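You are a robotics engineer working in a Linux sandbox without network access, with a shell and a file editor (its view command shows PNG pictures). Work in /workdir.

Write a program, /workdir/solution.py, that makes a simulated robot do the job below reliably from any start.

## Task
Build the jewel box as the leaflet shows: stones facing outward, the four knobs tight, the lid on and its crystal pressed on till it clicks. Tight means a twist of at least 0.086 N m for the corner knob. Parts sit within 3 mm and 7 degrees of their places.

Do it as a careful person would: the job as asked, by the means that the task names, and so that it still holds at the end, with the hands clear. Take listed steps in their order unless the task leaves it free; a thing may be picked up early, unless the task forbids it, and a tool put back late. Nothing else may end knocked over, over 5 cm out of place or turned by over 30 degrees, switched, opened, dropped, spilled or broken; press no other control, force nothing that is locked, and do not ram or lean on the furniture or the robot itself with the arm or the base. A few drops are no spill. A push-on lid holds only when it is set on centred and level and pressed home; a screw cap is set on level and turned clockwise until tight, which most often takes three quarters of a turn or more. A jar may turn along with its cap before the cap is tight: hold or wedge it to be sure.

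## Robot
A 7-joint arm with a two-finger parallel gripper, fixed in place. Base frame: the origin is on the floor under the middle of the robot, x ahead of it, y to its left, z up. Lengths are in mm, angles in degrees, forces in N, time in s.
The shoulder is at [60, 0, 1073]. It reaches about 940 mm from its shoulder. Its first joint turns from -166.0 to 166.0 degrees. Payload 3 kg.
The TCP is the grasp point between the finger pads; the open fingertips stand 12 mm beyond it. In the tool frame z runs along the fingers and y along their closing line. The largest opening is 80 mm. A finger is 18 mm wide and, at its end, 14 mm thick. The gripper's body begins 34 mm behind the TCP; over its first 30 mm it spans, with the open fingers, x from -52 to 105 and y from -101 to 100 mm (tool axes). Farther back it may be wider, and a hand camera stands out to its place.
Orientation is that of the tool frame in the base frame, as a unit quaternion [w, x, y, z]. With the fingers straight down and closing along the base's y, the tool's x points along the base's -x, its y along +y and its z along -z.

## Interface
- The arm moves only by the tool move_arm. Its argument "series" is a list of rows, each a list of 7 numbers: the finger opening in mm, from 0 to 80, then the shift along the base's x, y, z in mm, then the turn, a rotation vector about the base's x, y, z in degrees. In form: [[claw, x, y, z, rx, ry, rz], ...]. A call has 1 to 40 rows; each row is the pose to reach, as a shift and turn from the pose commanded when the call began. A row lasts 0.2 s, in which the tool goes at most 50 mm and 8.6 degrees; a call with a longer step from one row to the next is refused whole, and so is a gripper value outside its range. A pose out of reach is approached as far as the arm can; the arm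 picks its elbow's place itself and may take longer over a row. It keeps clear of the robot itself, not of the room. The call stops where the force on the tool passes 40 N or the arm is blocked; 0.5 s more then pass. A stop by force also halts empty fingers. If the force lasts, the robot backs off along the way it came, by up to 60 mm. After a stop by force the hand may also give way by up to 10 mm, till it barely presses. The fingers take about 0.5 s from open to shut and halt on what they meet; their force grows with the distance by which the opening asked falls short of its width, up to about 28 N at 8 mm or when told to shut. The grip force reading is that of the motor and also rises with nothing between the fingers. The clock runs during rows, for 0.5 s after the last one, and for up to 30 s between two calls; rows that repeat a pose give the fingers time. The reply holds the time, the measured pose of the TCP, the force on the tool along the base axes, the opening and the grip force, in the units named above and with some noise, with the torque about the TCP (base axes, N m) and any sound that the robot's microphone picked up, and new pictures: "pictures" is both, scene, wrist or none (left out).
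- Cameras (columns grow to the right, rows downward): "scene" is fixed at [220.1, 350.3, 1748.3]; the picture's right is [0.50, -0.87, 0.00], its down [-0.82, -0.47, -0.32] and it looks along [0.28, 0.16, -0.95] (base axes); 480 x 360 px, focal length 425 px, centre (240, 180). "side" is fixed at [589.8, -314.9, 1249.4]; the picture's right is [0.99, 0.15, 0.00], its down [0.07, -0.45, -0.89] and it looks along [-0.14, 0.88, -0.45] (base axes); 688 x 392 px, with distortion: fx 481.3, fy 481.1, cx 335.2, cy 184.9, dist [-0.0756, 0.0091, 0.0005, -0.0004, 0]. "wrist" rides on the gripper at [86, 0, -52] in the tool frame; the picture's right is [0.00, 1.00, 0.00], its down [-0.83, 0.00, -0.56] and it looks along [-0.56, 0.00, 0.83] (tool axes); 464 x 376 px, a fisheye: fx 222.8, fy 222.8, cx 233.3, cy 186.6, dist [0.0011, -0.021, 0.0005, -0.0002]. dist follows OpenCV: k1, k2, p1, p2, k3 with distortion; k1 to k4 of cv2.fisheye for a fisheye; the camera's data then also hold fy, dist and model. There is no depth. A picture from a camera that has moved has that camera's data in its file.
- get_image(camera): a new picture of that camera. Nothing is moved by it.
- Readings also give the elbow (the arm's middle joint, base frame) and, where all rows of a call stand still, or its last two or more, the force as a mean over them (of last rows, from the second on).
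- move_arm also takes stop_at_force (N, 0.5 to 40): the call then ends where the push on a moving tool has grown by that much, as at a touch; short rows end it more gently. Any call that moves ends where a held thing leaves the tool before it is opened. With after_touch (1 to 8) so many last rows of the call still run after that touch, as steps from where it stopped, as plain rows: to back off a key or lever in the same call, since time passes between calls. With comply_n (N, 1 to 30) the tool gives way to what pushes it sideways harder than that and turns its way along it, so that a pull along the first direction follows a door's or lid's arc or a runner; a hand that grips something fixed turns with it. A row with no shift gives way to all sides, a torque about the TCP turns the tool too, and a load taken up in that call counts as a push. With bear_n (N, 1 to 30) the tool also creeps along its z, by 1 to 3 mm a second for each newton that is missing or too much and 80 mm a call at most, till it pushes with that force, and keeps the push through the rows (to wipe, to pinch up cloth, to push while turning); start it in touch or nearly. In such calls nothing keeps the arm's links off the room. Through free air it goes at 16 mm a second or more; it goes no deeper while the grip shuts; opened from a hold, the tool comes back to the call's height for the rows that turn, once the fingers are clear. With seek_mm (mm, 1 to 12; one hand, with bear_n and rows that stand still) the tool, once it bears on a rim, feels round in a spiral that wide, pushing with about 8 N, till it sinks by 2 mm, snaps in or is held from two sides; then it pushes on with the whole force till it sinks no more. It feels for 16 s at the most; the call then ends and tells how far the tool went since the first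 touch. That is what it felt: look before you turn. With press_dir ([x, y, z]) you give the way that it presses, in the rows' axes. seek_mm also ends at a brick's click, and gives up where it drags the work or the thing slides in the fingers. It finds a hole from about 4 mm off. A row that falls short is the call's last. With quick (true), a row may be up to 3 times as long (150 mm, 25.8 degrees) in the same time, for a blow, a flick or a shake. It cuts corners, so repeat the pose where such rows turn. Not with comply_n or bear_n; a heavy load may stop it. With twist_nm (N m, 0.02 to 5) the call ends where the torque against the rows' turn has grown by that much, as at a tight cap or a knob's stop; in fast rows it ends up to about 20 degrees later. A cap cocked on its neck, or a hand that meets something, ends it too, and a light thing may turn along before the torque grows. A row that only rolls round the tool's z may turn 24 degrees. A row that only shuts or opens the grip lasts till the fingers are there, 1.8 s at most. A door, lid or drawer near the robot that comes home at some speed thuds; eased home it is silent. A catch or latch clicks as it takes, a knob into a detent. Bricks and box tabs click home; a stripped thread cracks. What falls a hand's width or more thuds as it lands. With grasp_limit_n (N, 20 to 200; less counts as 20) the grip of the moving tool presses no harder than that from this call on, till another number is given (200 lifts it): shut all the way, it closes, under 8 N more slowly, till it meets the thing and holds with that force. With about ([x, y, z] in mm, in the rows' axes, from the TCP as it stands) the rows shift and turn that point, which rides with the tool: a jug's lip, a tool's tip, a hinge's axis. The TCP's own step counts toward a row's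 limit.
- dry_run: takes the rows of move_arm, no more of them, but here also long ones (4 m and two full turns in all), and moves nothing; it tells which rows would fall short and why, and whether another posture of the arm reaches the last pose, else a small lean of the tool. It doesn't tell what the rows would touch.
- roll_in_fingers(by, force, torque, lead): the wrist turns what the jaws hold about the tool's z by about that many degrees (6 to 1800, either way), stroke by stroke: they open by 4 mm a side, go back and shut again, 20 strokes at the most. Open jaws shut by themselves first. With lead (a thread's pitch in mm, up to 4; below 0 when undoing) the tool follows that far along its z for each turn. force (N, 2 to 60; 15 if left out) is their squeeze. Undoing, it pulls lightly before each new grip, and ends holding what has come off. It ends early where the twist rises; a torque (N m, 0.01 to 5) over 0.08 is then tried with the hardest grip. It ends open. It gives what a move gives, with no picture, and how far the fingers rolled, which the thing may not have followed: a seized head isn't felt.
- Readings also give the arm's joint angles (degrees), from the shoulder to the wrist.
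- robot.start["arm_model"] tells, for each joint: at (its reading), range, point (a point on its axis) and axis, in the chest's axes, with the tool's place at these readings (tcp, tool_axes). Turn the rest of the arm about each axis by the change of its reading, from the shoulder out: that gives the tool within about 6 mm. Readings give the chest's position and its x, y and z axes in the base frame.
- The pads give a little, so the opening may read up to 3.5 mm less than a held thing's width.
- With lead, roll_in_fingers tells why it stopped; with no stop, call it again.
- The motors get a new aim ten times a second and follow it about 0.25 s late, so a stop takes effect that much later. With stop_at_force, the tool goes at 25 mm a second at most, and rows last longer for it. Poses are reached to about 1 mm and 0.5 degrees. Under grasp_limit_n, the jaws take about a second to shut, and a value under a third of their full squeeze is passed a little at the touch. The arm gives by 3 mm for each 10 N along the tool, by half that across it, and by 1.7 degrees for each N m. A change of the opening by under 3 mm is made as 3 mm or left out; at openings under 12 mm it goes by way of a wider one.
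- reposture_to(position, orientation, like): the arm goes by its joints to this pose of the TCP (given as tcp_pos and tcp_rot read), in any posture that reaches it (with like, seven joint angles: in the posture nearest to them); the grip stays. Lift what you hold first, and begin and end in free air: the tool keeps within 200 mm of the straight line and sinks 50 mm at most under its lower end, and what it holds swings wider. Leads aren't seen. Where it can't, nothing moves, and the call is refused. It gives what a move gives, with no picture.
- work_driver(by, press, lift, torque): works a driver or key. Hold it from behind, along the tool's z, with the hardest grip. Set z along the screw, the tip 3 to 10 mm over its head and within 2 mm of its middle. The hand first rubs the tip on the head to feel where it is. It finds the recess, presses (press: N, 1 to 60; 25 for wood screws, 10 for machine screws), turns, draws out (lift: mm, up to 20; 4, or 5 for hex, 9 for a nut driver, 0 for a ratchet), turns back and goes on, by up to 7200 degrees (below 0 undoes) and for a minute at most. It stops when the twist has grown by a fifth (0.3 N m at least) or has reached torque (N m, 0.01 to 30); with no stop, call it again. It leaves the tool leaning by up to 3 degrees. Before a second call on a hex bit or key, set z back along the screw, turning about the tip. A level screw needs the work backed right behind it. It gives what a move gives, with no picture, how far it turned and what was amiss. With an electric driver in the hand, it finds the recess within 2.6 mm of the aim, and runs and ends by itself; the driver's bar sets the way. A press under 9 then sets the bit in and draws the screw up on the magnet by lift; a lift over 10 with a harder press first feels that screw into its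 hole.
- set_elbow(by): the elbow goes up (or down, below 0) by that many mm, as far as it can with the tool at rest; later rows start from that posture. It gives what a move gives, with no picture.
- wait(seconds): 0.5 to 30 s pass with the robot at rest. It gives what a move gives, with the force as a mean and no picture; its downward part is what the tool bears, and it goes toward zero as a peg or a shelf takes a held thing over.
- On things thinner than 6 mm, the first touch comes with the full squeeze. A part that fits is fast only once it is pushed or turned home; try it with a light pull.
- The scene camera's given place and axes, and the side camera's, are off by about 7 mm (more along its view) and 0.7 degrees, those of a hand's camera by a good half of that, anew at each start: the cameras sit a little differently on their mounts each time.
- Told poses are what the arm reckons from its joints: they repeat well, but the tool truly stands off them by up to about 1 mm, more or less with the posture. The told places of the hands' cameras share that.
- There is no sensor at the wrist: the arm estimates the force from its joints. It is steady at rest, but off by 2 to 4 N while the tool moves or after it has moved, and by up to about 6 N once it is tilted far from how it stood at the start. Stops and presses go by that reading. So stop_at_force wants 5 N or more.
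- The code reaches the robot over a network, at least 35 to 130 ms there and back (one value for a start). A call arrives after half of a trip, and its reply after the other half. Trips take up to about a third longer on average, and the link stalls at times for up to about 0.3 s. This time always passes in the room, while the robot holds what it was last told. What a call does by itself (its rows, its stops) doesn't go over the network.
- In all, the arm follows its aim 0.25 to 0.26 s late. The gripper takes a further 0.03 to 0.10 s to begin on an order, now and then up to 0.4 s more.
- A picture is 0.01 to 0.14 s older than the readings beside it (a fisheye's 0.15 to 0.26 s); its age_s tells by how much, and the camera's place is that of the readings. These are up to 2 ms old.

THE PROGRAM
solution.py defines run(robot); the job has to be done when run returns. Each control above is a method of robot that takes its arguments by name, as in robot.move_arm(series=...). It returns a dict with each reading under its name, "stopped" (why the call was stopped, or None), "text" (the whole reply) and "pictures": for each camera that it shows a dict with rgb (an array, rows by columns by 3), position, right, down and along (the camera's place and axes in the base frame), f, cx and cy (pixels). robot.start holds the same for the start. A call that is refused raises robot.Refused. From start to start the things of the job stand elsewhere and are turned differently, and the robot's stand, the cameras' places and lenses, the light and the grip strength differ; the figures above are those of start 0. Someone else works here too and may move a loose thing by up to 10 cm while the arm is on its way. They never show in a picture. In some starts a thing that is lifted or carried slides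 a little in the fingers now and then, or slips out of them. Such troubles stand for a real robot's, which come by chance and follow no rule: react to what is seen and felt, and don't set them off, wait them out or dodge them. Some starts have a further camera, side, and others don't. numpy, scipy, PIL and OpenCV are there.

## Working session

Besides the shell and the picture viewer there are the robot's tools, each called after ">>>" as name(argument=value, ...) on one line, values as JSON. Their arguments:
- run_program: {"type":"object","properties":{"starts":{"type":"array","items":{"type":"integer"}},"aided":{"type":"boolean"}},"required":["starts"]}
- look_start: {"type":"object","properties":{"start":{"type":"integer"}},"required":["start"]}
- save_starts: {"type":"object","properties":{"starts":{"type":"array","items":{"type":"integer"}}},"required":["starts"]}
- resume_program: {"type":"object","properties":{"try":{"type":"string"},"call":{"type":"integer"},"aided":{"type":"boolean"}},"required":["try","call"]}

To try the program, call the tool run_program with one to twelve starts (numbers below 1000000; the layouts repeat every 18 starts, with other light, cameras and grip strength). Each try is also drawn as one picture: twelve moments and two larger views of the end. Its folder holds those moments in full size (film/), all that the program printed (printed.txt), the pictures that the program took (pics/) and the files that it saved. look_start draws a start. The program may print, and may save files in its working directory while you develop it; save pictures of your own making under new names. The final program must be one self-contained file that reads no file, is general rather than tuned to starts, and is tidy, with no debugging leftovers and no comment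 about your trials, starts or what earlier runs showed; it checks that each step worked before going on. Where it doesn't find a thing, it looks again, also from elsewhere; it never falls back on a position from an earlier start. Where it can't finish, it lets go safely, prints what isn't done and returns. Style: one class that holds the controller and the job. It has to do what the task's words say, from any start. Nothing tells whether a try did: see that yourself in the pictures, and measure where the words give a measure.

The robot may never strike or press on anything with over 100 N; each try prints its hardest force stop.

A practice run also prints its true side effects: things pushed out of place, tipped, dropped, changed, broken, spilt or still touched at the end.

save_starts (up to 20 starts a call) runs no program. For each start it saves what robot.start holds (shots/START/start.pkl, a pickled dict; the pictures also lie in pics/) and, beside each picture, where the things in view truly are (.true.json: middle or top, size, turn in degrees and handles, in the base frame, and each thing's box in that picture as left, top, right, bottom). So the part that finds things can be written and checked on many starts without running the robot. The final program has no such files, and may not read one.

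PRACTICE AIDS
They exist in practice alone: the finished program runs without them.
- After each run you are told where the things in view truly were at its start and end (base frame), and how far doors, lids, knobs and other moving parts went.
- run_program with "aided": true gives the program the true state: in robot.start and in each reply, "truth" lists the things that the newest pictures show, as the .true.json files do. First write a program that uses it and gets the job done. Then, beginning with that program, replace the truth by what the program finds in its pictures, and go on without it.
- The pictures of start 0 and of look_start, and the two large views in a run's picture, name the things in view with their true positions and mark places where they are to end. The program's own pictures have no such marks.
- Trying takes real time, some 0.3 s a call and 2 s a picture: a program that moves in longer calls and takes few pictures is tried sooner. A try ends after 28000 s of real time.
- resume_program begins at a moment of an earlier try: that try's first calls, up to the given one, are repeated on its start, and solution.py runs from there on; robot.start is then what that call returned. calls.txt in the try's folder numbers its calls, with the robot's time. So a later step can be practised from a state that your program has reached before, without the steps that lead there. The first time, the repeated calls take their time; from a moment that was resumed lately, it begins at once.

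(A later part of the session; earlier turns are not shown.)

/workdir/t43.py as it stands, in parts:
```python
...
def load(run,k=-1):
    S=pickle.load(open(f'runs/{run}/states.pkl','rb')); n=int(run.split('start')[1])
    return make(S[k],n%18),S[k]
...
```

```bash
cd /workdir; cat lg.sh; cat x10.py; for k in 10802 10807 10809 10813 10816; do echo == $k; grep -n -E "Setback|DROP|drop|Not done|TEST|RESULT" runs/029_start$k/out.txt | cut -c1-170 | head -40; done
```

```text
#!/bin/sh
# lg.sh run from to
grep -v 'elbow ' runs/$1/out.txt | grep -v "elbow'" | sed 's/\] [^]]*| elbow.*/]/' | awk -v a=$2 -v b=$3 '$1>=a && $1<=b' | cut -c1-${4:-135}

import zlib
class Dropper(Debug):
    def __init__(self, robot):
        super().__init__(robot)
        rng=np.random.default_rng(zlib.crc32(str(robot.start['arm_model']['point']).encode()+robot.start['pictures']['scene']['rgb'].tobytes()[:3000]))
        self.drops={int(k):float(rng.uniform(0.05,0.45)) for k in (rng.choice([4,5]),rng.choice([6,7]),8,9)}
        if rng.random()<.5: self.drops[9]=-1
        self.note('drops',self.drops)
    def carry_to(self,seat):
        k=int(self.tag.split(':')[1])
        if k in self.drops:
            f=self.drops.pop(k)
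            if f<0:
                self.grip=shift(z=PAD)@turn(Y,-25)@shift(z=-PAD)@self.grip; self.note('PIVOT'); self.rise(30)
            else:
                d=(self.base.pose[:3,3]-self.aim[:3,3])*[1,1,0]; d=unit(d)*min(f*np.linalg.norm(d),np.linalg.norm(d)-150)
                self.go(glide(self.aim,shift(*d*.6)@self.aim))
                part,self.held=self.held,None
                self.move(glide(self.aim,shift(*d*.4)@self.aim,count=3)+[shift(*d*.4)@self.aim]*2,self.width+8)
                part.pose=rested(part.kind,self.tool@self.grip,self.mat); self.note('DROP',f,np.linalg.norm(d))
                raise Setback('dropped on purpose')
        super().carry_to(seat)
    def mount_part(self,kind,seat):
        if kind=='frame': raise StopIteration
        super().mount_part(kind,seat)
    def persist(self, action, *a):
        try: super().persist(action,*a)
        except Setback:
            if not a or a[0] not in PLATES: raise
            self.note('GAVE UP STEP'); print('gave up',a[0]); self.give_up()
ATTEMPTS=7
def run(robot):
    b=Dropper(robot)
    try: b.resume(); b.build()
    except StopIteration: pass
    except Exception: traceback.print_exc(file=OUT); print('CRASH')
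    b.finish()
== 10802
1:   0 drops {4: 0.3925481539883789, 6: 0.3116352140482887, 8: 0.36533579851910697, 9: 0.36447163301631985} 
88: 383 DROP 0.39 34.09 
89: 383 SETBACK dropped on purpose [180.7 519.2 859.4] [ 81.7  17.4  -4.6 131.1   2.4  31.4 -60.6]  31.4, -60.6] | elbow: [91.1, 170.1, 1349.9] | joints allow a turn abou
134: 603 DROP 0.31 93.71 
135: 603 SETBACK dropped on purpose [178.9 621.4 859.3] [ 76.6  30.6   2.6 108.6  -1.9  41.1 -56.1] 41.1, -56.1] | elbow: [109.8, 226.0, 1303.0] | joints allow a turn abo
183: 905 DROP 0.37 15.37 
184: 905 SETBACK dropped on purpose [221.2 583.3 848.3] [ 71.8  28.    2.8 115.3  -2.2  36.7 -60.2] 36.7, -60.2] | elbow: [124.9, 211.0, 1313.2] | joints allow a turn abo
201: 993 DROP 0.36 118.52 
202: 993 SETBACK dropped on purpose [120.8 517.9 853. ] [115.4  21.6 -29.9 128.4   4.8  39.4 -53.1] , 39.4, -53.1] | elbow: [19.1, 183.0, 1340.0] | joints allow a turn ab
== 10807
1:   0 drops {4: 0.2502984847720101, 7: 0.17626354555870977, 8: 0.06910572409712984, 9: 0.4215804341427898} 
75: 393 DROP 0.25 33.61 
76: 393 SETBACK dropped on purpose [237.3 675.  861. ] [ 92.6  42.6 -20.8  90.5  18.   50.3 -69.5] 50.3, -69.5] | elbow: [77.0, 272.0, 1252.9] | joints allow a turn about
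294:1560 DROP 0.18 54.82 
295:1560 SETBACK dropped on purpose [156.8 753.3 860.9] [ 85.2  52.7  -3.8  69.    3.8  58.4 -53.7] 58.4, -53.7] | elbow: [91.1, 300.1, 1198.8] | joints allow a turn abou
346:1749 DROP 0.07 11.44 
347:1749 SETBACK dropped on purpose [276.5 740.6 850.1] [ 85.1  58.6 -18.9  62.4  18.2  61.7 -68.5] 1.7, -68.5] | elbow: [112.9, 307.0, 1171.1] | joints allow a turn abou
412:2123 DROP 0.42 137.11 
413:2123 SETBACK dropped on purpose [196.2 669.4 854.9] [ 83.7  41.6  -4.1  88.9  -6.5  55.8 -50.1] 55.8, -50.1] | elbow: [95.9, 269.0, 1255.0] | joints allow a turn abou
== 10809
1:   0 drops {5: 0.13556706629323034, 6: 0.4316731169584916, 8: 0.43414540116822925, 9: -1} 
82: 409 DROP 0.14 35.85 
83: 409 SETBACK dropped on purpose [282.6 458.4 858.7] [ 64.   14.6   0.1 135.5   0.   30.1 -71.1] 30.1, -71.1] | elbow: [129.9, 143.0, 1358.1] | joints allow a turn abou
115: 584 DROP 0.43 141.88 
116: 584 SETBACK dropped on purpose [379.5 582.3 859.2] [ 81.9  38.  -23.2  99.7  19.5  46.7 -84.5] 46.7, -84.5] | elbow: [128.0, 247.1, 1275.9] | joints allow a turn abo
183: 852 DROP 0.43 20.04 
184: 852 SETBACK dropped on purpose [406.2 556.7 848.3] [ 62.6  35.   -4.9 103.1   4.4  41.8 -79.8] 41.8, -79.8] | elbow: [180.9, 216.9, 1285.0] | joints allow a turn abo
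== 10813
1:   0 drops {5: 0.06485436253772102, 6: 0.33744612929718965, 8: 0.3353764424723659, 9: -1} 
84: 433 DROP 0.06 15.37 
85: 433 SETBACK dropped on purpose [ 84.8 552.9 861.2] [111.7  23.9 -23.  121.2   3.2  43.8 -47.5] , 43.8, -47.5] | elbow: [16.9, 195.0, 1331.0] | joints allow a turn abo
104: 534 DROP 0.34 101.38 
105: 534 SETBACK dropped on purpose [171.8 701.9 861. ] [ 95.6  44.5 -18.5  86.3  16.6  52.2 -60.7]  52.2, -60.7] | elbow: [59.0, 277.9, 1243.8] | joints allow a turn abo
160: 815 DROP 0.34 15.35 
161: 815 SETBACK dropped on purpose [207.3 668.8 849.7] [ 77.9  39.2  -0.4  95.2   0.2  45.3 -57.3] 45.3, -57.3] | elbow: [116.1, 257.9, 1266.0] | joints allow a turn abo
== 10816
1:   0 drops {4: 0.4278626987921503, 6: 0.1420498324697423, 8: 0.41768697762980084, 9: 0.25326793272674664} 
57: 306 DROP 0.43 33.35 
58: 306 SETBACK dropped on purpose [257.5 494.1 860. ] [ 62.7  17.2   5.3 131.3  -3.3  31.3 -69.5] 31.3, -69.5] | elbow: [132.0, 156.0, 1351.0] | joints allow a turn abou
122: 540 DROP 0.14 42.62 
123: 540 SETBACK dropped on purpose [212.1 629.4 859.8] [ 54.6  35.3  23.7 104.4 -18.9  44.3 -52.1] 44.3, -52.1] | elbow: [173.9, 218.0, 1287.1] | joints allow a turn abo
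153: 693 DROP 0.42 15.47 
154: 693 SETBACK dropped on purpose [294.8 560.8 849.1] [ 68.5  28.3  -1.3 114.5   0.8  37.3 -73. ] 37.3, -73.0] | elbow: [143.0, 206.1, 1312.0] | joints allow a turn abo
211:1036 DROP 0.25 92.51 
212:1036 SETBACK dropped on purpose [137.  515.9 854.2] [ 76.3  15.9   4.8 136.2  18.4  23.8 -75.5]  23.8, -75.5] | elbow: [93.1, 162.9, 1354.0] | joints allow a turn abo
```

```bash
cd /workdir; cat src/d_arm.py; cat src/c_with_search.py
```

```text
# ---------------------------------------------------------------- kinematics

def reported_pose(reply):
    return pose(reply["tcp_pos"], Rotation.from_quat(np.roll(reply["tcp_rot"], -1)).as_matrix())


def make_arm(start):
    model = start["arm_model"]
    chest = pose(start["chest position"], np.array(start["chest axes"]).T)
    axes = unit(np.array(model["axis"]) @ chest[:3, :3].T)
    cross = np.array([np.cross(np.eye(3), a) for a in axes])
    return Record(at=np.array(model["at"]), limits=np.array(model["range"]), axes=axes, cross=cross,
                  points=apply(chest, model["point"]), tool=reported_pose(start))


def forward(arm, joints):
    """The tool's pose, and each joint's point and axis."""
    angles = np.radians(joints - arm.at)[:, None, None]
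    turns = np.eye(3) + np.sin(angles) * arm.cross + (1 - np.cos(angles)) * (arm.cross @ arm.cross)
    R, t, points, axes = np.eye(3), np.zeros(3), [], []
    for spin, point, axis in zip(turns, arm.points, arm.axes):
        points.append(R @ point + t)
        axes.append(R @ axis)
        R = R @ spin
        t = points[-1] - R @ point
    return pose(t, R) @ arm.tool, np.array(points), np.array(axes)


def heading_of(T):
    return bearing(-aligned(T, Z, -Z)[:3, 0])


def joints_for(arm, T, caution=1.0):
    """Joint angles that reach the pose with the elbow up and some room to every limit, or None."""
    azimuth = bearing(T[:3, 3] - 150 * T[:3, 2] - arm.points[0])
    joints = np.array([azimuth, 10, 0, 115, 0, 55, wrap(azimuth - heading_of(T))])
    for trial in range(30):
        now, points, axes = forward(arm, joints)
        error = difference(T, now) * [1, 1, 1, 4, 4, 4]
        if np.linalg.norm(error) < 0.5:
            break
        moving = [0, 1, 3, 4, 5, 6] if trial < 15 else list(range(7))  # round a straight wrist, the elbow has to give
        slopes = np.hstack([np.radians(np.cross(axes, now[:3, 3] - points)), 4 * axes])[moving]
        step = np.linalg.solve(slopes @ slopes.T + 0.02 * np.eye(len(moving)), slopes @ error)
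        joints[moving] += step * min(1, 25 / np.abs(step).max())
    else:
        return None
    joints[6] = arm.limits[6].mean() + wrap(joints[6] - arm.limits[6].mean())
    low, high = arm.limits.T + caution * np.array([[8, 8, 8, 32, 35, 15, 15], [-8, -8, -8, -5, -35, -8, -15]])
    return joints if ((low < joints) & (joints < high)).all() else None


def strain(joints):
    """A cost for postures near the joints' ends or near a straight wrist; about 1 is still harmless."""
    beyond = [(55 - joints[3]) / 10, (joints[3] - 160) / 4, (abs(joints[4]) - 60) / 25, (15 - joints[5]) / 10,
              (5 - joints[5]) / 4, (abs(joints[6] + 45) - 90) / 30]
    return float(np.maximum(beyond, 0).sum())


def winding(joints):
    """Roughly the tool's heading, with the whole turns that the joints have made."""
    return joints[0] + np.cos(np.radians(joints[1])) * joints[2] - np.cos(np.radians(joints[5])) * joints[4] - joints[6]


def glide(start, end, roll=None, step=45.0, count=None):
    """Poses from start to end, each at most a row apart; roll picks the way round about the fingers' axis."""
    leans = [rotvec(T @ inverse(aligned(T, Z, -Z))) for T in (start, end)]
    first = heading_of(start)
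    swing = wrap(heading_of(end) - first)
    if roll is not None:
        swing += 360 * round((roll - swing) / 360)
    angle = abs(swing) + np.linalg.norm(leans[1] - leans[0])
    count = count or int(max(1, np.ceil(distance(start, end) / step), np.ceil(angle / 8.3)))
    return [nudged(tool_pose((1 - t) * start[:3, 3] + t * end[:3, 3], first + t * swing),
                   np.r_[0, 0, 0, (1 - t) * leans[0] + t * leans[1]]) for t in np.arange(1, count + 1) / count]


def make_world(mat, things):
    """Points all over the things, to keep the hand clear of."""
    return Record(mat=mat, cloud=np.vstack([apply(t.pose, t.shape.cloud) for t in (mat, *things)]).astype(np.float32))


def hand_corners(tool, boxes):
    return apply(tool, np.where(lattice((0, 1), (0, 1), (0, 1))[:, None], boxes[:, 1], boxes[:, 0]).reshape(-1, 3))


def clearance(world, tool, boxes, enough=30.0):
    """The least gap between the boxes, given in the tool's axes, and the world."""
    points = hand_corners(tool, boxes)
    near = ((world.cloud > points.min(0) - enough) & (world.cloud < points.max(0) + enough)).all(1)
    local = apply(inverse(tool), world.cloud[near]).T.astype(np.float32)
    gap = min(enough, (points[:, 2] - ground(world.mat, points)).min() + 2)
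    for low, high in boxes.astype(np.float32)[..., None]:
        gap = min(gap, np.maximum(low - local, local - high).max(0).min(initial=enough))
    return float(gap)


def room(world, tool, opening, least=0.0):
    """The hand's least gap to the world at a pose and on the way down to it."""
    gap = np.inf
    for rise in (0, 8, 20, 40, 70):
        gap = min(gap, clearance(world, raised(tool, rise), hand_boxes(opening), 8))
        if gap < least:
            break
    return gap


# ---------------------------------------------------------------- finding things

def brightness(view):
    return np.log(view.raw.mean(2) + 0.05)


def find_mat(views):
    """The dark rectangle on the lighter table, by its outline in the views."""
    cell, best = 12, (-np.inf, None)
    xs, ys = np.arange(-500, 1300, cell), np.arange(-1100, 1100, cell)
    offsets = lattice(*[np.arange(-40, 41) * cell] * 2)
    kernels = {}
    for yaw in range(0, 180, 3):
        out = (np.abs(offsets @ turn(Z, yaw)[:2, :2]) - MAT_SIZE / 2).max(1).reshape(81, 81)
        outer, inner = (out > 0) & (out < 30), (out < 0) & (out > -30)
        kernels[yaw] = np.float32(outer / outer.sum() - inner / inner.sum())
    for z in range(600, 901, 20):
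        total, count = 0, 0.2
        for view in views:
            pixels = project(view, lattice(xs, ys, [z])).reshape(len(xs), len(ys), 2)
            seen = in_picture(view, pixels)
            green = view.raw[..., 1] - view.raw[..., [0, 2]].mean(2)
            light = np.clip((brightness(view) - np.median(brightness(view))) * 2, -1, 1) * ramp(green, -0.01, 0.01)
            total, count = total + sample(light, pixels) * seen, count + seen
        for yaw, kernel in kernels.items():
            score = cv2.filter2D(np.float32(total / count), -1, kernel, borderType=cv2.BORDER_CONSTANT)
            i, j = np.unravel_index(score.argmax(), score.shape)
            if score[i, j] > best[0]:
                best = score[i, j], flat(xs[i], ys[j], z, yaw)
    score, T = best
    return make_thing("mat", T if T[:2, 1] @ T[:2, 3] > 0 else T @ turn(Z, 180)), score


def pattern(view):
    """The small dark and light marks in a view, apart from those on the hand."""
    smooth = cv2.GaussianBlur(brightness(view), (0, 0), 2)
    marks = np.clip(smooth - cv2.GaussianBlur(smooth, (0, 0), 12), -0.4, 0.2)
    return marks * make_scene([view], []).clear[0] if view.hand else marks


def find_leaflet(views, mat):
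    """The leaflet behind the mat, by its pattern of dark drawings on white."""
    drawings = [(x, y) for x in (-150, -50, 50, 150) for y in (142, 227)] + [(-150, 56), (-25, 62), (125, 62)]
    drawings += [(105, 45), (145, 45), (105, 80), (145, 80), (-25, 45)]
    gaps = [(x, y) for x in (-198, -104, -4, 96, 196) for y in (142, 227)] + [(x, 55) for x in (-195, -85, 40, 190)]
    gaps += [(-150, 98), (-75, 30), (25, 30), (65, 30), (-60, 100), (40, 100)]
    marks = apply(turn(X, 60), np.c_[drawings + gaps, np.zeros(len(drawings + gaps))])
    weights = np.r_[np.full(len(drawings), -1 / len(drawings)), np.full(len(gaps), 1 / len(gaps))]
    places = lattice(np.arange(-360, 361, 10), np.arange(150, 331, 6), [-MAT_THICKNESS])
    yaws = np.arange(-24, 25, 3)
    points = apply(mat.pose, np.array([apply(turn(Z, yaw), marks) for yaw in yaws])[:, None] + places[:, None])
    scores = sum(sample(pattern(view), project(view, points)) @ weights for view in views)
    i, j = np.unravel_index(scores.argmax(), scores.shape)
    return make_thing("leaflet", mat.pose @ flat(*places[j], yaws[i]) @ turn(X, 60))


def settle_leaflet(leaflet, views, mat):
    """Moves the leaflet to and fro, and turns it, until the views agree best on its drawings."""
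    foot = flat(*leaflet.pose[:2, 3], mat.pose[2, 3] - MAT_THICKNESS, bearing(leaflet.pose[:3, 0]))
    poses = [foot @ flat(0, y, 0, yaw) @ turn(X, 60) for y, yaw in lattice(range(-30, 31, 2), range(-7, 8))]
    sheet = lattice(range(-190, 191, 10), range(30, 270, 10), [0])
    points = np.array([apply(T, sheet) for T in poses])
    seen = np.array([sample(pattern(view), project(view, points)) for view in views])
    leaflet.pose = poses[(seen.sum(0) ** 2 - (seen ** 2).sum(0)).sum(1).argmax()]


def felt_gains(views, mat):
    """Colour gains that give the mat its usual grey-green."""
    points = apply(mat.pose, lattice(np.arange(-340, 341, 10), np.arange(-120, 121, 10), [0]))
    colours = []
    for view in views:
        pixels = project(view, points)
        colours.append(sample(view.raw, pixels[in_picture(view, pixels) & ~hidden(view, points, [])]))
    colours = np.vstack(colours) + 0.01
    return np.array([0.92, 1, 0.95]) / np.median(colours / colours[:, 1:2], axis=0)


def lying(kind, yaw, height):
    """A part on its side, with its middle at that height over the origin."""
    return flat(0, 0, height, yaw) @ turn(Y, 90) @ shift(*-SHAPES[kind].middle)


def rests(kind):
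    """Ways in which a part may rest over a point of the mat, each with the (colour, height) cuts that show it."""
    def standing(period, step, z=0):
        return [flat(0, 0, z, yaw) for yaw in range(0, period, step)]

    if kind == "post":
        return ([(T, ((GOLD, 10), (GOLD, 28), (GOLD, 44))) for T in standing(90, 30)]
                + [(lying(kind, yaw, 6), ((GOLD, 6),)) for yaw in range(0, 180, 15)])
    if kind in GEMS:
        colour = SHAPES[kind].solids[0].colour
        return [(shift(z=z - 9), ((colour, z),)) for z in (1, 9)]
    if kind in PLATES:
        colour = SHAPES[kind].solids[0].colour
        fallen = [shift(z=2) @ T @ turn(X, 90) @ shift(*-SHAPES[kind].middle) for T in standing(180, 9)]
        return ([(T, ((colour, 18), (colour, 36))) for T in standing(180, 4)] + [(T, ((colour, 2),)) for T in fallen])
    if kind == "frame":
        return [(T, ((GOLD, z + 5),)) for z in (0, 12) for T in standing(180, 6, z)]
    cuts = ((PURPLE, 7), (GOLD, 18)) if kind == "lid" else ((PINK, 21),)
    return [(T, cuts) for T in standing(180, 6)]


def stencil(thing, colour, height, cell):
    """Weights that reward the colour within a level cut through the thing and penalise it just outside."""
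    reach = int((thing.shape.radius + 12) / cell)
    steps = np.arange(-reach, reach + 1) * cell
    points = apply(inverse(thing.pose), lattice(steps, steps, [height]))
    depth = np.max([depth_inside(body, points) for body in thing.shape.solids if body.colour == colour], axis=0)
    inside = (depth > -0.5).reshape(len(steps), -1)
    gap = ndimage.distance_transform_edt(~inside) * cell
    around = (gap > cell) & (gap <= 12)
    return np.float32(inside / inside.sum() - around / around.sum())


@functools.lru_cache
def stencils(kind, cell):
    return [(T, {cut: stencil(make_thing(kind, T), *cut, cell) for cut in cuts}) for T, cuts in rests(kind)]


def search(kind, scene, mat, near=None, span=130, count=4, cell=3.0):
    """Rough poses where the views agree on the part's colours, best first, near a point or all over the table."""
    if near is None:
        xs, ys = np.arange(-480, 560, cell), np.arange(-290, 290, cell)
    else:
        xs, ys = (c + np.arange(-span, span, cell) for c in apply(inverse(mat.pose), near)[:2])
    masks = [clear.astype(np.float32) for clear in scene.clear]

    @functools.lru_cache
    def evidence(colour, height):
        points, total, seen = apply(mat.pose, lattice(xs, ys, [height])), 0, 0.3
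        for view, mask in zip(scene.views, masks):
            values = sample(np.dstack([view.maps[..., colour] * mask, mask]), project(view, points))
            total, seen = total + values[:, 0], seen + values[:, 1]
        return (total / seen).reshape(len(xs), len(ys)) ** 2

    options = stencils(kind, cell)
    scores = np.array([np.mean([cv2.filter2D(evidence(*cut), -1, kernel, borderType=cv2.BORDER_CONSTANT)
                                for cut, kernel in kernels.items()], axis=0) for _, kernels in options])
    best = scores.max(0)
    peaks = np.argwhere((best == ndimage.maximum_filter(best, 7)) & (best > 0.02))
    peaks = sorted(peaks, key=lambda p: -best[tuple(p)])[:count]
    return [mat.pose @ shift(xs[i], ys[j]) @ options[scores[:, i, j].argmax()][0] for i, j in peaks]


def make_scene(views, known):
    """Views with, for each, the known things and the hand as it should show them, and the pixels clear of them."""
    depths, colours = zip(*(render(view, [*known, *view.hand]) for view in views))
    clear = [view.lit & ~ndimage.maximum_filter(np.isfinite(depth), 5) for view, depth in zip(views, depths)]
    return Record(views=views, known=known, depths=depths, colours=colours, clear=clear)


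def likeness(thing, scene):
    """How well the thing's colours fill its outline in the views without spilling over it, from 0 to 1.

    A colour that a known thing behind it has as well tells nothing.
    """
    hit, area = 0.0, 10.0
    for view, behind, backdrop, clear in zip(scene.views, scene.depths, scene.colours, scene.clear):
        depth, colour = render(view, [thing])
        x, y, w, h = cv2.boundingRect(np.isfinite(depth).view(np.uint8))
        if w:
            window = np.s_[max(y - 6, 0):y + h + 6, max(x - 6, 0):x + w + 6]
            depth, colour, maps = depth[window], colour[window], view.maps[window]
            shown = (depth < behind[window] + 4) & view.lit[window]
            telling = (colour != backdrop[window])[shown]
            weight = np.where(telling & (colour[shown] != WHITE), 1, 0.1)
            around = (cv2.dilate(shown.view(np.uint8), np.ones((11, 11))) > 0) & ~shown & clear[window]
            own = maps[around][:, list({body.colour for body in thing.shape.solids} - {WHITE})]
            hit += (maps[shown, colour[shown]] * telling * (depth[shown] < behind[window][shown] - 4)) @ weight
            area += weight.sum() + own.max(1, initial=0).sum()
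    return float(hit / area)


def exposure(thing, scene):
    """The share of the thing that the most telling of the views shows."""
    points = apply(thing.pose, thing.shape.cloud[::3])
    return max(np.mean(in_picture(view, project(view, points)) & ~hidden(view, points, scene.known)) for view in scene.views)


def gem_poses(kind, centre):
    """A knob or crystal on its foot, its head or any facet, or leaning, each with how unlikely that is."""
    ways = [(0, 360, 0), (180, 360, 0), (90, 15, 0), (118, 20, 0.005), (150, 30, 0.015), (55, 30, 0.007), (25, 45, 0.04)]
    return [(flat(*centre, yaw) @ turn(Y, lean) @ shift(*-SHAPES[kind].middle), doubt)
            for lean, step, doubt in ways for yaw in range(0, 360, step)]


LEVEL, ANY_WAY = (9, 9, 0.01, 0.01, 0.01, 9), (9, 9, 9, 4, 4, 9)
WIDE_REACH = (12, 9, 7, 5, 3, 2, 2)


def levelled(T):
    """The pose after the least turn that brings one of its axes upright."""
    return aligned(T, max(np.vstack([np.eye(3), -np.eye(3)]), key=lambda axis: T[2, :3] @ axis), Z)


def rested(kind, T, mat):
    """The nearest pose in which the part rests level on the mat, the table or the base, or the frame on its bars."""
    form = SHAPES[kind]
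    T = levelled(T @ shift(*form.middle)) @ shift(*-form.middle)
    above = apply(T, form.points)[:, 2].min() - ground(mat, apply(T, form.middle))
    if kind != "base" and mat.base and (np.abs(apply(inverse(mat.base.pose) @ T, form.middle)[:2]) < (68, 53)).all():
        above -= FLOOR + 6 * (np.abs(apply(inverse(mat.base.pose) @ T, form.middle)[:2]) < (46, 38)).all()
    return shift(z=(12 if kind == "frame" and above > 6 else 0) - above) @ T


def best_of(things):
    return max(things, key=lambda thing: thing.score, default=None)


def scored(kind, T, scene, freedom=None, reaches=(7, 5, 4, 3, 2, 2), doubt=0.0):
    """The part fitted to a scene's views from a rough pose, with its likeness less the doubt as score."""
    thing = make_thing(kind, T)
    if freedom:
        fit(thing, scene.views, scene.known, freedom, reaches)
    thing.score, thing.doubt = likeness(thing, scene) - doubt, doubt
    return thing


def refined(kind, T, scene, mat):
    """The part's most likely pose near a rough one; resting level counts as likelier than leaning."""
    if kind in GEMS:
        thing = scored(kind, T, scene, (9, 9, 9, 0.01, 0.01, 0.01))
        for _ in range(2):
            ways = [scored(kind, U, scene, doubt=doubt) for U, doubt in gem_poses(kind, middle(thing))]
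            ways.sort(key=lambda way: -way.score)
            thing = best_of([scored(kind, way.pose, scene, (3, 3, 3, 0.01, 0.01, 3), (3, 2, 2), way.doubt)
                             for way in ways[:4]])
        return thing
    yaws = {"post": (0, 30, 60), "base": (0, 90)}.get(kind, (0,))
    starts = [T @ turn(Z, yaw) for yaw in yaws] if abs(T[2, 2]) > 0.9 else [T]
    level = best_of([scored(kind, rested(kind, U, mat), scene, LEVEL) for U in starts])
    perched = [raised(level.pose, by) for by in (6, 13) if kind in PLATES]
    return best_of([level, *(scored(kind, U, scene, ANY_WAY, doubt=0.025) for U in (level.pose, T, *perched))])


def locate(kind, guesses, scene, mat):
    """The part at the best of the guessed poses, or None where the views show none like it."""
    best = best_of([refined(kind, T, scene, mat) for T in guesses])
    return best if best and best.score > 0.25 else None


def facing(scene, thing, points, normal):
    """The views that face some points of the thing unhindered, each with the pixels of those points."""
    points, normal = apply(thing.pose, points), thing.pose[:3, :3] @ normal
    for view in scene.views:
        pixels = project(view, points)
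        seen = in_picture(view, pixels) & ~hidden(view, points, scene.known)
        if unit(view.eye[:3, 3] - points.mean(0)) @ normal > 0.2 and seen.mean() > 0.7:
            yield view, pixels


def groove_turn(post, scene):
    """By how much to turn an upright post's pose so that its grooves lie toward +x and +y; None if unclear."""
    notches = []
    for yaw in range(0, 360, 90):
        points = apply(flat(0, 0, POST_HEIGHT, yaw), lattice([7.2, 8.4], [-6.2, 0, 6.2], [0]))
        contrasts = []
        for view, pixels in facing(scene, post, points, Z):
            left, centre, right = sample(view.rgb, pixels).reshape(2, 3, 3).mean(0)
            change = min(np.linalg.norm(centre - left), np.linalg.norm(centre - right))
            contrasts.append(change / (np.linalg.norm(left + right) / 2 + 0.05))
        notches.append(np.mean(contrasts or [0]))
    pairs = np.array(notches) + np.roll(notches, -1)
    return 90 * pairs.argmax() if np.diff(np.sort(pairs))[-1] > 0.1 else None


def stones_turn(panel, scene):
    """By how much to turn a panel's pose so that its pink middle stone faces -y; None if unclear."""
    votes = [-side * (sample(view.maps, pixels)[:, PINK].mean() - 0.25) for side in (-1, 1)
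             for view, pixels in facing(scene, panel, lattice([-4, 0, 4], [3 * side], [25, 28, 31]), side * Y)]
    return 180 * (sum(votes) < 0) if abs(sum(votes)) > 0.2 else None


def notch_side(divider, scene):
    """The direction from a divider's foot to its head as its notch shows it; zero if unclear."""
    height, votes = divider.shape.size[2], []
    for side in (-1, 1):
        points = lattice([-6, 0, 6], [1.5 * side], [6, 10, 14, height - 14, height - 10, height - 6])
        for view, pixels in facing(scene, divider, points, side * Y):
            left, centre, right = sample(view.rgb, pixels).reshape(3, 2, 3, 3).mean(2)
            foot, head = np.linalg.norm((left + right) / 2 - centre, axis=1)
            votes.append((head - foot) / (head + foot + 0.05) * (1 if "long" in divider.kind else -1))
    return divider.pose[:3, 2] * np.sign(sum(votes)) * (abs(sum(votes)) > 0.3)
```

```bash
cd /workdir; for k in 10802 10807 10809 10816; do echo == $k; grep -n -E "SETBACK|GAVE" runs/029_start$k/out.txt | sed 's/\] \[.*/]/' | cut -c1-120 | head -40; done
```

```text
== 10802
62: 262 SETBACK the post slipped out of the fingers [344.5 383.5 903.6]
89: 383 SETBACK dropped on purpose [180.7 519.2 859.4]
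94: 399 SETBACK there is no way to take the long panel [180.2 519.5 862.4]
135: 603 SETBACK dropped on purpose [178.9 621.4 859.3]
168: 822 SETBACK the short panel slipped out of the fingers [ 50.1 623.  858.8]
184: 905 SETBACK dropped on purpose [221.2 583.3 848.3]
202: 993 SETBACK dropped on purpose [120.8 517.9 853. ]
211:1026 SETBACK the short divider slipped out of the fingers [210.3 486.3 927.8]
216:1045 SETBACK there is no way to take the short divider [213.1 509.5 866.3]
227:1079 SETBACK there is no way to take the short divider [397.9 121.2 946.7]
232:1091 SETBACK there is no way to take the short divider [230.9 444.9 849.5]
237:1108 SETBACK there is no way to take the short divider [230.6 444.4 832.5]
242:1120 SETBACK there is no way to take the short divider [237.3 464.  834. ]
243:1120 GAVE UP STEP 
== 10807
76: 393 SETBACK dropped on purpose [237.3 675.  861. ]
118: 579 SETBACK no long panel is to be found [265.8 668.5 948.9]
146: 749 SETBACK no long panel is to be found [266.  668.2 948.8]
176: 919 SETBACK no long panel is to be found [265.5 668.5 948.7]
204:1083 SETBACK no long panel is to be found [266.1 668.6 948.3]
234:1254 SETBACK no long panel is to be found [266.  668.6 948.8]
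252:1338 SETBACK the long panel slipped out of the fingers [141.1 622.3 849.9]
295:1560 SETBACK dropped on purpose [156.8 753.3 860.9]
302:1590 SETBACK the short panel slipped out of the fingers [177.9 773.5 831.8]
309:1624 SETBACK the short panel slipped out of the fingers [166.6 662.8 826.9]
316:1656 SETBACK the fingers did not close properly on the short panel [167.9 727.2 785.7]
321:1672 SETBACK there is no way to take the short panel [166.6 728.4 861.8]
332:1704 SETBACK there is no way to take the short panel [445.4 270.3 947.6]
337:1718 SETBACK there is no way to take the short panel [177.2 741.1 832.7]
338:1718 GAVE UP STEP 
347:1749 SETBACK dropped on purpose [276.5 740.6 850.1]
361:1816 SETBACK there is no way to take the long divider [447.4 271.7 947.9]
413:2123 SETBACK dropped on purpose [196.2 669.4 854.9]
== 10809
83: 409 SETBACK dropped on purpose [282.6 458.4 858.7]
116: 584 SETBACK dropped on purpose [379.5 582.3 859.2]
120: 599 SETBACK there is no way to take the short panel [379.2 582.  861.1]
143: 698 SETBACK the short panel is no longer where it was seen [349.4 615.3 848.1]
152: 740 SETBACK there is no way to take the short panel [554.3 110.6 946.4]
155: 754 SETBACK there is no way to take the short panel [350.4 615.8 887.1]
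158: 770 SETBACK there is no way to take the short panel [351.1 615.2 886.6]
163: 782 SETBACK there is no way to take the short panel [350.8 615.8 885.2]
171: 804 SETBACK the fingers did not close properly on the short panel [332.3 629.7 762.3]
174: 817 SETBACK there is no way to take the short panel [349.7 616.4 883.9]
175: 817 GAVE UP STEP 
184: 852 SETBACK dropped on purpose [406.2 556.7 848.3]
202: 947 SETBACK the short divider does not go into its place [532.1 442.7 849.1]
226:1044 SETBACK the short divider does not go into its place [532.5 443.9 853.1]
235:1092 SETBACK the short divider is no longer where it was seen [623.3 130.7 821. ]
== 10816
58: 306 SETBACK dropped on purpose [257.5 494.1 860. ]
62: 323 SETBACK there is no way to take the long panel [257.8 493.7 862.9]
79: 410 SETBACK there is no way to take the long panel [504.5 111.2 947.9]
83: 422 SETBACK there is no way to take the long panel [263.3 521.7 848.4]
87: 441 SETBACK there is no way to take the long panel [263.4 520.7 833.5]
93: 454 SETBACK there is no way to take the long panel [264.4 521.5 833.7]
99: 469 SETBACK there is no way to take the long panel [263.6 521.2 832.8]
105: 487 SETBACK there is no way to take the long panel [264.2 521.  832.8]
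111: 505 SETBACK there is no way to take the long panel [263.2 520.7 848.4]
112: 505 GAVE UP STEP 
123: 540 SETBACK dropped on purpose [212.1 629.4 859.8]
154: 693 SETBACK dropped on purpose [294.8 560.8 849.1]
161: 728 SETBACK the long divider slipped out of the fingers [467.5 422.  916. ]
212:1036 SETBACK dropped on purpose [137.  515.9 854.2]
```

```bash
cd /workdir; cat t43.py; cat t64.py; cat dbg.py; ls runs/029_start10816 | head; 
```

```text
from t35 import *
def topview(b,marks=(),sc=1.0,label=''):
    im=np.full((int(560*sc),int(960*sc),3),40,np.uint8); back=inverse(b.mat.pose)
    px=lambda P:((apply(back,P)[...,:2]*[1,-1]+[450,330])*sc).astype(int)
    for r in (330,400,700,798):
        P=np.array([(60+r*np.cos(a),r*np.sin(a),748) for a in np.linspace(-1,3,200)]); cv2.polylines(im,[px(P).reshape(-1,1,2)],False,(90,90,0),1)
    for t,c in [(b.mat,(0,120,0)),(b.leaflet,(120,120,120))]+[(p,(0,200,255) if p.seat is None else (255,100,200)) for p in b.parts]:
        for p in px(apply(t.pose,t.shape.cloud)):
            if 0<=p[0]<im.shape[1] and 0<=p[1]<im.shape[0]: im[p[1],p[0]]=c
    for P,c in marks: cv2.circle(im,tuple(map(int,px(np.array(P)))),4,c,1)
    cv2.putText(im,label,(3,15),0,.5,(255,255,255),1)
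    return im
def load(run,k=-1):
    S=pickle.load(open(f'runs/{run}/states.pkl','rb')); n=int(run.split('start')[1])
    return make(S[k],n%18),S[k]
if __name__=='__main__':
    ims=[]
    for run in ('019_start1805','019_start1808','019_start1809','019_start1813'):
        b,s=load(run); kind,seat=STEPS[s['step']]
        print(run,s['time'],kind,[(middle(p).round(),round(tilt(p))) for p in b.loose if p.kind==kind])
        p=[p for p in b.loose if p.kind==kind][0]
        fp=b.free_places(p,flat(0,0,0,0) if kind!='post' else lying('post',0,10))
        ims.append(topview(b,[(middle(p),(0,0,255))]+[(T[:3,3],(255,255,255)) for T,_ in fp[::12]],label=run))
    grid(ims,2)
from t48 import *
def flatplate(kind,at,yaw,face,mat):
    T=flat(*at[:2],0,yaw)@turn(X,90*face)@shift(*-SHAPES[kind].middle); pts=apply(T,SHAPES[kind].points); g=ground(mat,pts)
    return raised(T,g.max()-pts[:,2].min()),np.ptp(g)
def chain2(b,p,seat,n=7):
    out=[]
    for _ in range(n):
        if tilt(p)<20 and b.plan_install(p,b.base.pose@seat): return out+['I%.0f'%b.w[1]]
        plan=b.plan_regrasp(p) if b.takable(p) else None
        if not plan:
            near=[q for q in b.loose if q.kind in ("post","lid",*GEMS) and 0<distance(q.pose,p.pose)<150]
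            bl=[] if b.takable(p) else [q for q in near if b.takable(p,q) and b.plan_regrasp(q)]
            if bl: b.forget(bl[0]); out.append('N'); continue
            b.doubt_leaflet(p); plan=b.plan_drag(p) if tilt(p)>45 else None
            if not plan: return out+['X']
            out.append('D%.0f(%.0f)'%(b.w[1],np.linalg.norm(plan[1][:3,3]))); p.pose=plan[1]@p.pose; continue
        T,U=plan; w=span(p,T); p.pose=rested(p.kind,U@inverse(T)@p.pose,b.mat)
        if tilt(p)>160 and 'panel' in p.kind: p.pose=head_toward(p,Z)
        state='rack' if any(distance(p.pose,r)<3 for r in racks_for(p.kind,b.mat)) else 'up' if tilt(p)<20 else 'end' if abs(p.pose[2,0])>.7 else 'flat'
        out.append('R%.0f(w%.0f %.0f>%.0f %s)'%(b.w[1],w,*b.w[3],state))
    return out+['X']
def allstates():
    D={}
    for f in sorted(glob.glob('runs/02[24]*/states.pkl')):
        n=int(f.split('start')[1].split('/')[0])%18
        for s in pickle.load(open(f,'rb')): D[n,s['step']]=s
    return D
if __name__=='__main__':
    D=allstates(); seed=int(sys.argv[1]); N=int(sys.argv[2]); fails=0; t0=time.time(); ims=[]
    if seed==0:
        for n,at,yaw in ((0,(350,696),130+90),(0,(402,654),130.5),(7,(169,794),118.7)):
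            b=make(D[n,7],n); p=[q for q in b.loose if q.kind=='short panel'][0]
            if at[0]==350:
                from t54 import Tidy
                r=Tidy('027_start7200'); V=[r.view(k) for k in (221,222,224)]; sc=make_scene(V,[]); p.pose=locate('short panel',search('short panel',sc,r.mat,near=V[0].tool[:3,3],count=2),sc,r.mat).pose
            else: p.pose,_=flatplate(p.kind,at,yaw,1,b.mat)
            ims.append(topview(b,sc=.7)); t=time.time(); print(chain2(b,p,STEPS[7][1]),time.time()-t)
        grid(ims,2); sys.exit()
    for trial in ([int(x) for x in sys.argv[3].split(',')] if len(sys.argv)>3 else range(N)):
        rng=np.random.default_rng(seed*1000+trial)
        keys=[k for k in sorted(D) if STEPS[k[1]][0] in PLATES]; n,step=keys[rng.integers(len(keys))]; kind,seat=STEPS[step]
        b=make(D[n,step],n); c=[q for q in b.loose if q.kind==kind]
        p=min(c,key=lambda p:distance(p.pose,b.base.pose)); old=middle(p)
        tree=cKDTree(make_world(b.mat,b.others(p)).cloud)
        for _ in range(500):
            at=old+(b.base.pose[:3,3]-old)*rng.random()**2+np.r_[rng.normal(0,25,2),0]
            p.pose,step_=flatplate(kind,at,rng.uniform(0,360),rng.choice([1,-1]),b.mat)
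            if step_>0 or (np.abs(apply(inverse(b.base.pose),middle(p))[:2])<(71,56)).all(): continue
            axes,outline=bounds(p,p.pose)
            if clearance(make_world(b.mat,b.others(p)),raised(axes,1.5),outline)>0.3: break
        else: continue
        P=p.pose; t=time.time(); r=chain2(b,p,seat); t=time.time()-t; fails+=r[-1]=='X'; Q=p.pose; p.pose=P
        print(trial,n,step,'mat',apply(inverse(b.mat.pose),middle(p))[:2].round(),'r%.0f'%np.hypot(*(middle(p)[:2]-[60,0])),' '.join(r),'t%.0f'%t,flush=True)
        if r[-1]=='X': ims.append(topview(b,[(middle(p),(0,0,255))],sc=.62,label='%d %s'%(trial,kind)))
    print(fails,'of',N,time.time()-t0)
    if ims: grid(ims[:12],3,f'v/f{seed}.png')


import pickle, time, traceback
np.set_printoptions(precision=1, suppress=True, linewidth=200)
KIND={'marble base':'base','corner post':'post','top frame':'frame','jewel box lid':'lid','corner knob':'knob'}
class Debug(Builder):
    quiet=False
    def __init__(self, robot):
        super().__init__(robot); self.log=[]; self.tag='start'; self.truth=robot.start.get('truth') or []; self.t0=time.time(); self.states=[]; self.fresh=True
    def take_reply(self, reply, resync=False):
        if reply.get('truth'): self.truth=reply['truth']
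        if reply.get('heard') or (reply['stopped'] and 'as was asked' not in reply['stopped'] and 'twist' not in reply['stopped']) or 'out of reach' in reply['text'] and not self.quiet:
            self.reply=reply; self.note('!!',reply['stopped'],reply.get('heard'),reply['tcp_pos'],reply['wrist_force'],reply['joint angles'],[l for l in reply['text'].split('\n') if 'reach' in l])
        super().take_reply(reply, resync)
    def view(self):
        v=super().view(); l=self.reply
        self.log.append(dict(name=self.tag,time=l['time'],pic=dict(l['pictures']['wrist']),p=l['tcp_pos'],q=l['tcp_rot'],j=l['joint angles'],opening=l['opening'],truth=l.get('truth'),mount=self.mount,gains=self.gains,
            mat=self.mat.pose.copy(),things=[(t.kind,t.pose.copy(),t is self.held) for t in [self.leaflet,*self.parts]],seats=[None]+[t.seat for t in self.parts]))
        return v
    def vs(self,t):
        c=[u for u in self.truth if KIND.get(u['name'],u['name'])==t.kind and np.linalg.norm(middle(t)-u['centre'])<40]
        if not c: return 'at %s tilt %.0f'%(middle(t),tilt(t))
        u=min(c,key=lambda u:np.linalg.norm(middle(t)-u['centre']))
        return '%s yaw %.1f tilt %.0f/%d'%(middle(t)-u['centre'],wrap(bearing(t.pose[:3,0])-u['yaw'],180 if t.kind in('base','frame','lid') else 360),tilt(t),u['tilt'])
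    def remeasure(self,part,views):
        old=part.pose; ok=super().remeasure(part,views)
        self.note('seen',part.kind,ok,getattr(part,'score',0),'moved %.0f'%np.linalg.norm(middle(part)-apply(old,part.shape.middle)),self.vs(part))
        return ok
    def take_stock(self,n):
        self.note('STOCK',n); super().take_stock(n); self.note('stock',[p.kind for p in self.parts if p.seat is None])
    def find_base(self):
        self.note('FINDBASE'); super().find_base()
    def prepare(self):
        if not self.fresh: return
        super().prepare()
        self.note('mount',difference(self.mount,np.eye(4)),'base',self.vs(self.base),'parts',len(self.parts),'t',round(time.time()-self.t0))
    def mount_part(self,kind,seat):
        k=[i for i,(a,b) in enumerate(STEPS) if b is seat][0]
        p=self.part_in(kind,seat)
        if not self.fresh and p and p.fast and k<self.first: return
        self.tag='%s:%d'%(kind,k); self.note('==',self.tag,'t',round(time.time()-self.t0)); self.states.append(dict(self.state(),step=k))
        super().mount_part(kind,seat)
    def note(self,*words):
        f=lambda w: '%.2f'%w if isinstance(w,(float,np.floating)) else str(np.array(w) if isinstance(w,list) else w).replace('\n',' | ')
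        extra=' TRUE '+self.vs(self.held) if self.held and words[0] in ('grip','lower') and self.truth else ''
        print('%4.0f'%self.reply['time'],*map(f,words),extra,file=OUT,flush=True)
    def state(self):
        return dict(time=self.reply['time'],arm=self.arm,aim=self.aim,opening=self.opening,mount=self.mount,gains=self.gains,mat=self.mat.pose.copy(),leaflet=self.leaflet.pose,
            parts=[(p.kind,p.pose.copy(),p.seat,p.fast) for p in self.parts])
    def restore(self,s):
        for k in ('arm','aim','opening','mount','gains'): setattr(self,k,s[k])
        self.mat=make_thing('mat',s['mat']); self.leaflet=make_thing('leaflet',s['leaflet']); self.parts=[]
        for k,T,seat,*fast in s['parts']: p=make_thing(k,T); p.seat=seat; p.fast=fast[0] if fast else seat is not None; self.parts.append(p)
        self.base=self.mat.base=self.parts[0]; self.fresh=False; self.first=s['step']
    def resume(self):
        if self.robot.start['time']>0:
            S=pickle.load(open('/workdir/resume.pkl','rb'))
            if isinstance(S,dict): S=[dict(s,step=k) for k,s in S.items()]
            self.restore(min(S,key=lambda s:abs(s['time']-self.robot.start['time'])))
    def finish(self):
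        pickle.dump(self.states,open('states.pkl','wb')); pickle.dump(self.log,open('log.pkl','wb'))
        print('time',self.reply['time'],round(time.time()-self.t0))
OUT=open('out.txt','w')
Debug.make_room=lambda self: Builder.make_room(self) if self.fresh else None
calls.txt
film
film.png
log.pkl
out.txt
pics
printed.txt
solution.py
states.pkl
```

```bash
cd /workdir; sh lg.sh 029_start10816 300 510 150 | head -70; echo; sh lg.sh 029_start10809 580 820 150 | head -70
```

```text
 302 shut 3.90 4 -0.09 
 306 DROP 0.43 33.35 
 306 SETBACK dropped on purpose [257.5 494.1 860. ] [ 62.7  17.2   5.3 131.3  -3.3  31.3 -69.5] 31.3, -69.5]
 309 == long panel:4 t 691 
 323 seen long panel True 0.81 moved 33 at [265.2 521.8 758.6] tilt 92 
 323 drag inf 0 33 
 323 SETBACK there is no way to take the long panel [257.8 493.7 862.9] [  58.8   17.     9.1  131.1   -5.4   32.1 -170.9] 32.1, -170.9]
 329 == long panel:4 t 721 
 340 seen long panel True 0.83 moved 0 at [167.9 433.5 775.3] tilt 0 
 340 plan 0.35 
 344 pre 0.57 1.00 [ 1.1 -0.6 -1.1] 
 348 shut 3.90 4 -0.49 
 353 base 0.86 0.74 0.55 [-0.4 -0.2  0.1] 
 361 lower 0.39 [0.2 0.9 0.2] [ 0.8 -0.6  1. ] 
 372 base 0.83 0.70 0.57 [ 0.2  0.1 -0. ] 
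 381 probe -0.18 
 381 == long panel:5 t 827 
 388 seen long panel True 0.84 moved 2 at [263.7 521.3 760.2] tilt 91 
 388 STOCK 1 
 410 base 0.76 0.64 0.45 [ 0.1 -0.   0. ] 
 410 stock ['base' 'frame' 'lid' 'long panel' 'short panel' 'short panel' 'long divider' 'short divider' 'knob' 'knob' 'knob' 'knob' 'crystal'] 
 410 SETBACK there is no way to take the long panel [504.5 111.2 947.9] [  20.4   -6.1   -5.2  147.6  -15.2   33.6 -112.5]  33.6, -112.5]
 413 == long panel:5 t 875 
 422 seen long panel True 0.86 moved 1 at [263.5 520.9 760.7] tilt 91 
 422 drag inf 0 32 
 422 SETBACK there is no way to take the long panel [263.3 521.7 848.4] [ 72.1  22.2  -3.3 125.3   2.9  32.6  -6.9]  32.6, -6.9]
 426 == long panel:5 t 891 
 441 seen long panel True 0.84 moved 0 at [263.7 521.1 760.9] tilt 91 
 441 drag inf 0 32 
 441 SETBACK there is no way to take the long panel [263.4 520.7 833.5] [  43.1   26.4   24.5  124.9  -20.3   32.  -146.2] 32.0, -146.2]
 445 == long panel:5 t 914 
 454 seen long panel True 0.84 moved 0 at [263.8 521.  760.5] tilt 91 
 454 drag inf 0 32 
 454 SETBACK there is no way to take the long panel [264.4 521.5 833.7] [103.8  29.3 -34.  123.8  28.5  34.7  25.5] , 34.7, 25.5]
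 460 == long panel:5 t 937 
 469 seen long panel True 0.86 moved 0 at [263.8 521.1 760.4] tilt 91 
 469 drag inf 0 32 
 469 SETBACK there is no way to take the long panel [263.6 521.2 832.8] [ 39.9  27.4  27.6 124.5 -23.3  32.8 -93.9] 32.8, -93.9]
 474 == long panel:5 t 956 
 487 seen long panel True 0.87 moved 0 at [263.7 521.1 760.6] tilt 91 
 487 drag inf 0 32 
 487 SETBACK there is no way to take the long panel [264.2 521.  832.8] [106.   30.3 -36.3 123.5  30.8  35.4  74.1] 8, 35.4, 74.1]
 491 == long panel:5 t 980 
 505 seen long panel True 0.85 moved 0 at [263.5 521.  760.8] tilt 90 
 505 drag inf 0 32 
 505 SETBACK there is no way to take the long panel [263.2 520.7 848.4] [  20.4   33.    47.8  123.2  -39.    40.  -153.8] 40.0, -153.8]
 505 GAVE UP STEP 
 510 == short panel:6 t 1003 

 584 DROP 0.43 141.88 
 584 SETBACK dropped on purpose [379.5 582.3 859.2] [ 81.9  38.  -23.2  99.7  19.5  46.7 -84.5] 46.7, -84.5]
 586 == short panel:6 t 1197 
 599 seen short panel True 0.54 moved 47 at [352.8 621.1 774.7] tilt 2 
 599 plan inf 
 599 SETBACK there is no way to take the short panel [379.2 582.  861.1] [101.2  47.2 -47.   98.3  41.5  53.7  41. ] 5, 53.7, 41.0]
 602 == short panel:6 t 1219 
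 615 seen short panel True 0.79 moved 3 at [215.6 619.1 774.1] tilt 0 
 615 plan 1.06 
 623 pre 0.49 1.00 [ 0.5 -0.2  0.3] 
 627 shut 4.00 4 -0.28 
 635 base 0.71 0.63 0.45 [ 0.7 -0.2 -0.1] 
 643 lower 0.66 [ 0.2  0.2 -0.1] [ 0.4 -0.8  0.8] 
 659 base 0.60 0.50 0.48 [-0.4  0.2 -0.1] 
 673 probe 0.84 
 673 == short panel:7 t 1343 
 680 seen short panel False 0.60 moved 7 at [349.2 618.8 780.8] tilt 4 
 691 seen short panel True 0.67 moved 7 at [348.4 616.9 787.4] tilt 7 
 691 plan 2.58 
 698 pre 0.64 1.00 [ 2.5 -2.5  2. ] 
 698 SETBACK the short panel is no longer where it was seen [349.4 615.3 848.1] [ 60.2  36.8   4.4 101.4   3.4  36.5 -76.7] 36.5, -76.7]
 700 == short panel:7 t 1379 
 706 seen short panel False 0.68 moved 2 at [348.  617.7 786.2] tilt 14 
 720 seen short panel True 0.83 moved 3 at [350.4 615.7 786.5] tilt 26 
 720 STOCK 1 
 740 base 0.59 0.51 0.35 [-0.3 -0.2 -0.1] 
 740 stock ['base' 'frame' 'lid' 'short panel' 'long divider' 'short divider' 'knob' 'knob' 'knob' 'crystal' 'knob'] 
 740 SETBACK there is no way to take the short panel [554.3 110.6 946.4] [  13.5    1.7    0.5  138.4  -14.8   35.6 -109.5] 35.6, -109.5]
 744 == short panel:7 t 1440 
 754 seen short panel True 0.84 moved 1 at [350.5 615.2 786.3] tilt 28 
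 754 SETBACK there is no way to take the short panel [350.4 615.8 887.1] [62.9 35.1  2.1 96.  -1.3 48.8 -4.6]  48.8, -4.6]
 756 == short panel:7 t 1456 
 770 seen short panel True 0.74 moved 2 at [350.1 615.7 784.6] tilt 29 
 770 SETBACK there is no way to take the short panel [351.1 615.2 886.6] [  40.3   39.    28.7   95.4  -22.5   51.3 -146.8] 51.3, -146.8]
 773 == short panel:7 t 1480 
 782 seen short panel True 0.68 moved 1 at [350.2 616.2 783.3] tilt 29 
 782 SETBACK there is no way to take the short panel [350.8 615.8 885.2] [ 93.   40.9 -33.6  94.9  27.1  52.7  29.4] , 52.7, 29.4]
 784 == short panel:7 t 1497 
 792 seen short panel True 0.80 moved 1 at [349.3 616.  783.8] tilt 29 
 792 regrasp 23.60 29.36 [47.  14.1] 4 
 797 pre 0.64 1.00 [ 1.  -0.2 -0.6] 
 804 shut 16.60 9.17 0.96 
 804 SETBACK the fingers did not close properly on the short panel [332.3 629.7 762.3] [ 73.5  65.    5.7  64.9 -46.6  81.  -42.7] bow: [142.9, 310.0,
 807 == short panel:7 t 1540 
 817 seen short panel True 0.74 moved 3 at [351.8 616.7 784.5] tilt 27 
 817 SETBACK there is no way to take the short panel [349.7 616.4 883.9] [ 36.9  40.8  33.1  94.9 -26.4  52.4 -95.1] 52.4, -95.1]
 817 GAVE UP STEP 
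 820 == long divider:8 t 1556 
```

```bash
cd /workdir; cat mont.py; cat > t66.py <<'E'
import pickle,sys,numpy as np,cv2
ims=[]
for run,ts in (('029_start10816',(410,423)),('029_start10809',(744,755)),('029_start10802',(1080,1092)),('029_start10807',(1705,1719))):
    L=pickle.load(open(f'runs/{run}/log.pkl','rb'))
    S=[l for l in L if ts[0]<l['time']<=ts[1]][-3:]
    for l in S:
        im=np.ascontiguousarray(l['pic']['rgb'][...,::-1]); cv2.putText(im,'%s %.0f'%(run[-5:],l['time']),(5,15),0,.5,(255,255,255),1); ims.append(im)
    del L
while len(ims)%3: ims.append(ims[0]*0)
cv2.imwrite('v/p.png',np.vstack([np.hstack(ims[i:i+3]) for i in range(0,len(ims),3)]))
E
python t66.py
```

```text
import sys,cv2,numpy as np
out=sys.argv[1]; cols=int(sys.argv[2]); sc=float(sys.argv[3]); ims=[]
for f in sys.argv[4:]:
    crop=None
    if '@' in f: f,c=f.split('@'); crop=list(map(int,c.split(',')))
    im=cv2.imread(f)
    if crop: im=im[crop[1]:crop[3],crop[0]:crop[2]]
    im=cv2.resize(im,None,fx=sc,fy=sc,interpolation=cv2.INTER_CUBIC if sc>=1 else cv2.INTER_AREA)
    cv2.putText(im,f.split('/')[-1][:-4],(3,12),0,.45,(0,255,255),1); ims.append(im)
h=max(i.shape[0] for i in ims); w=max(i.shape[1] for i in ims)
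ims=[cv2.copyMakeBorder(i,0,h-i.shape[0],0,w-i.shape[1],0) for i in ims]
while len(ims)%cols: ims.append(np.zeros_like(ims[0]))
cv2.imwrite(out,np.vstack([np.hstack(ims[i:i+cols]) for i in range(0,len(ims),cols)]))
```

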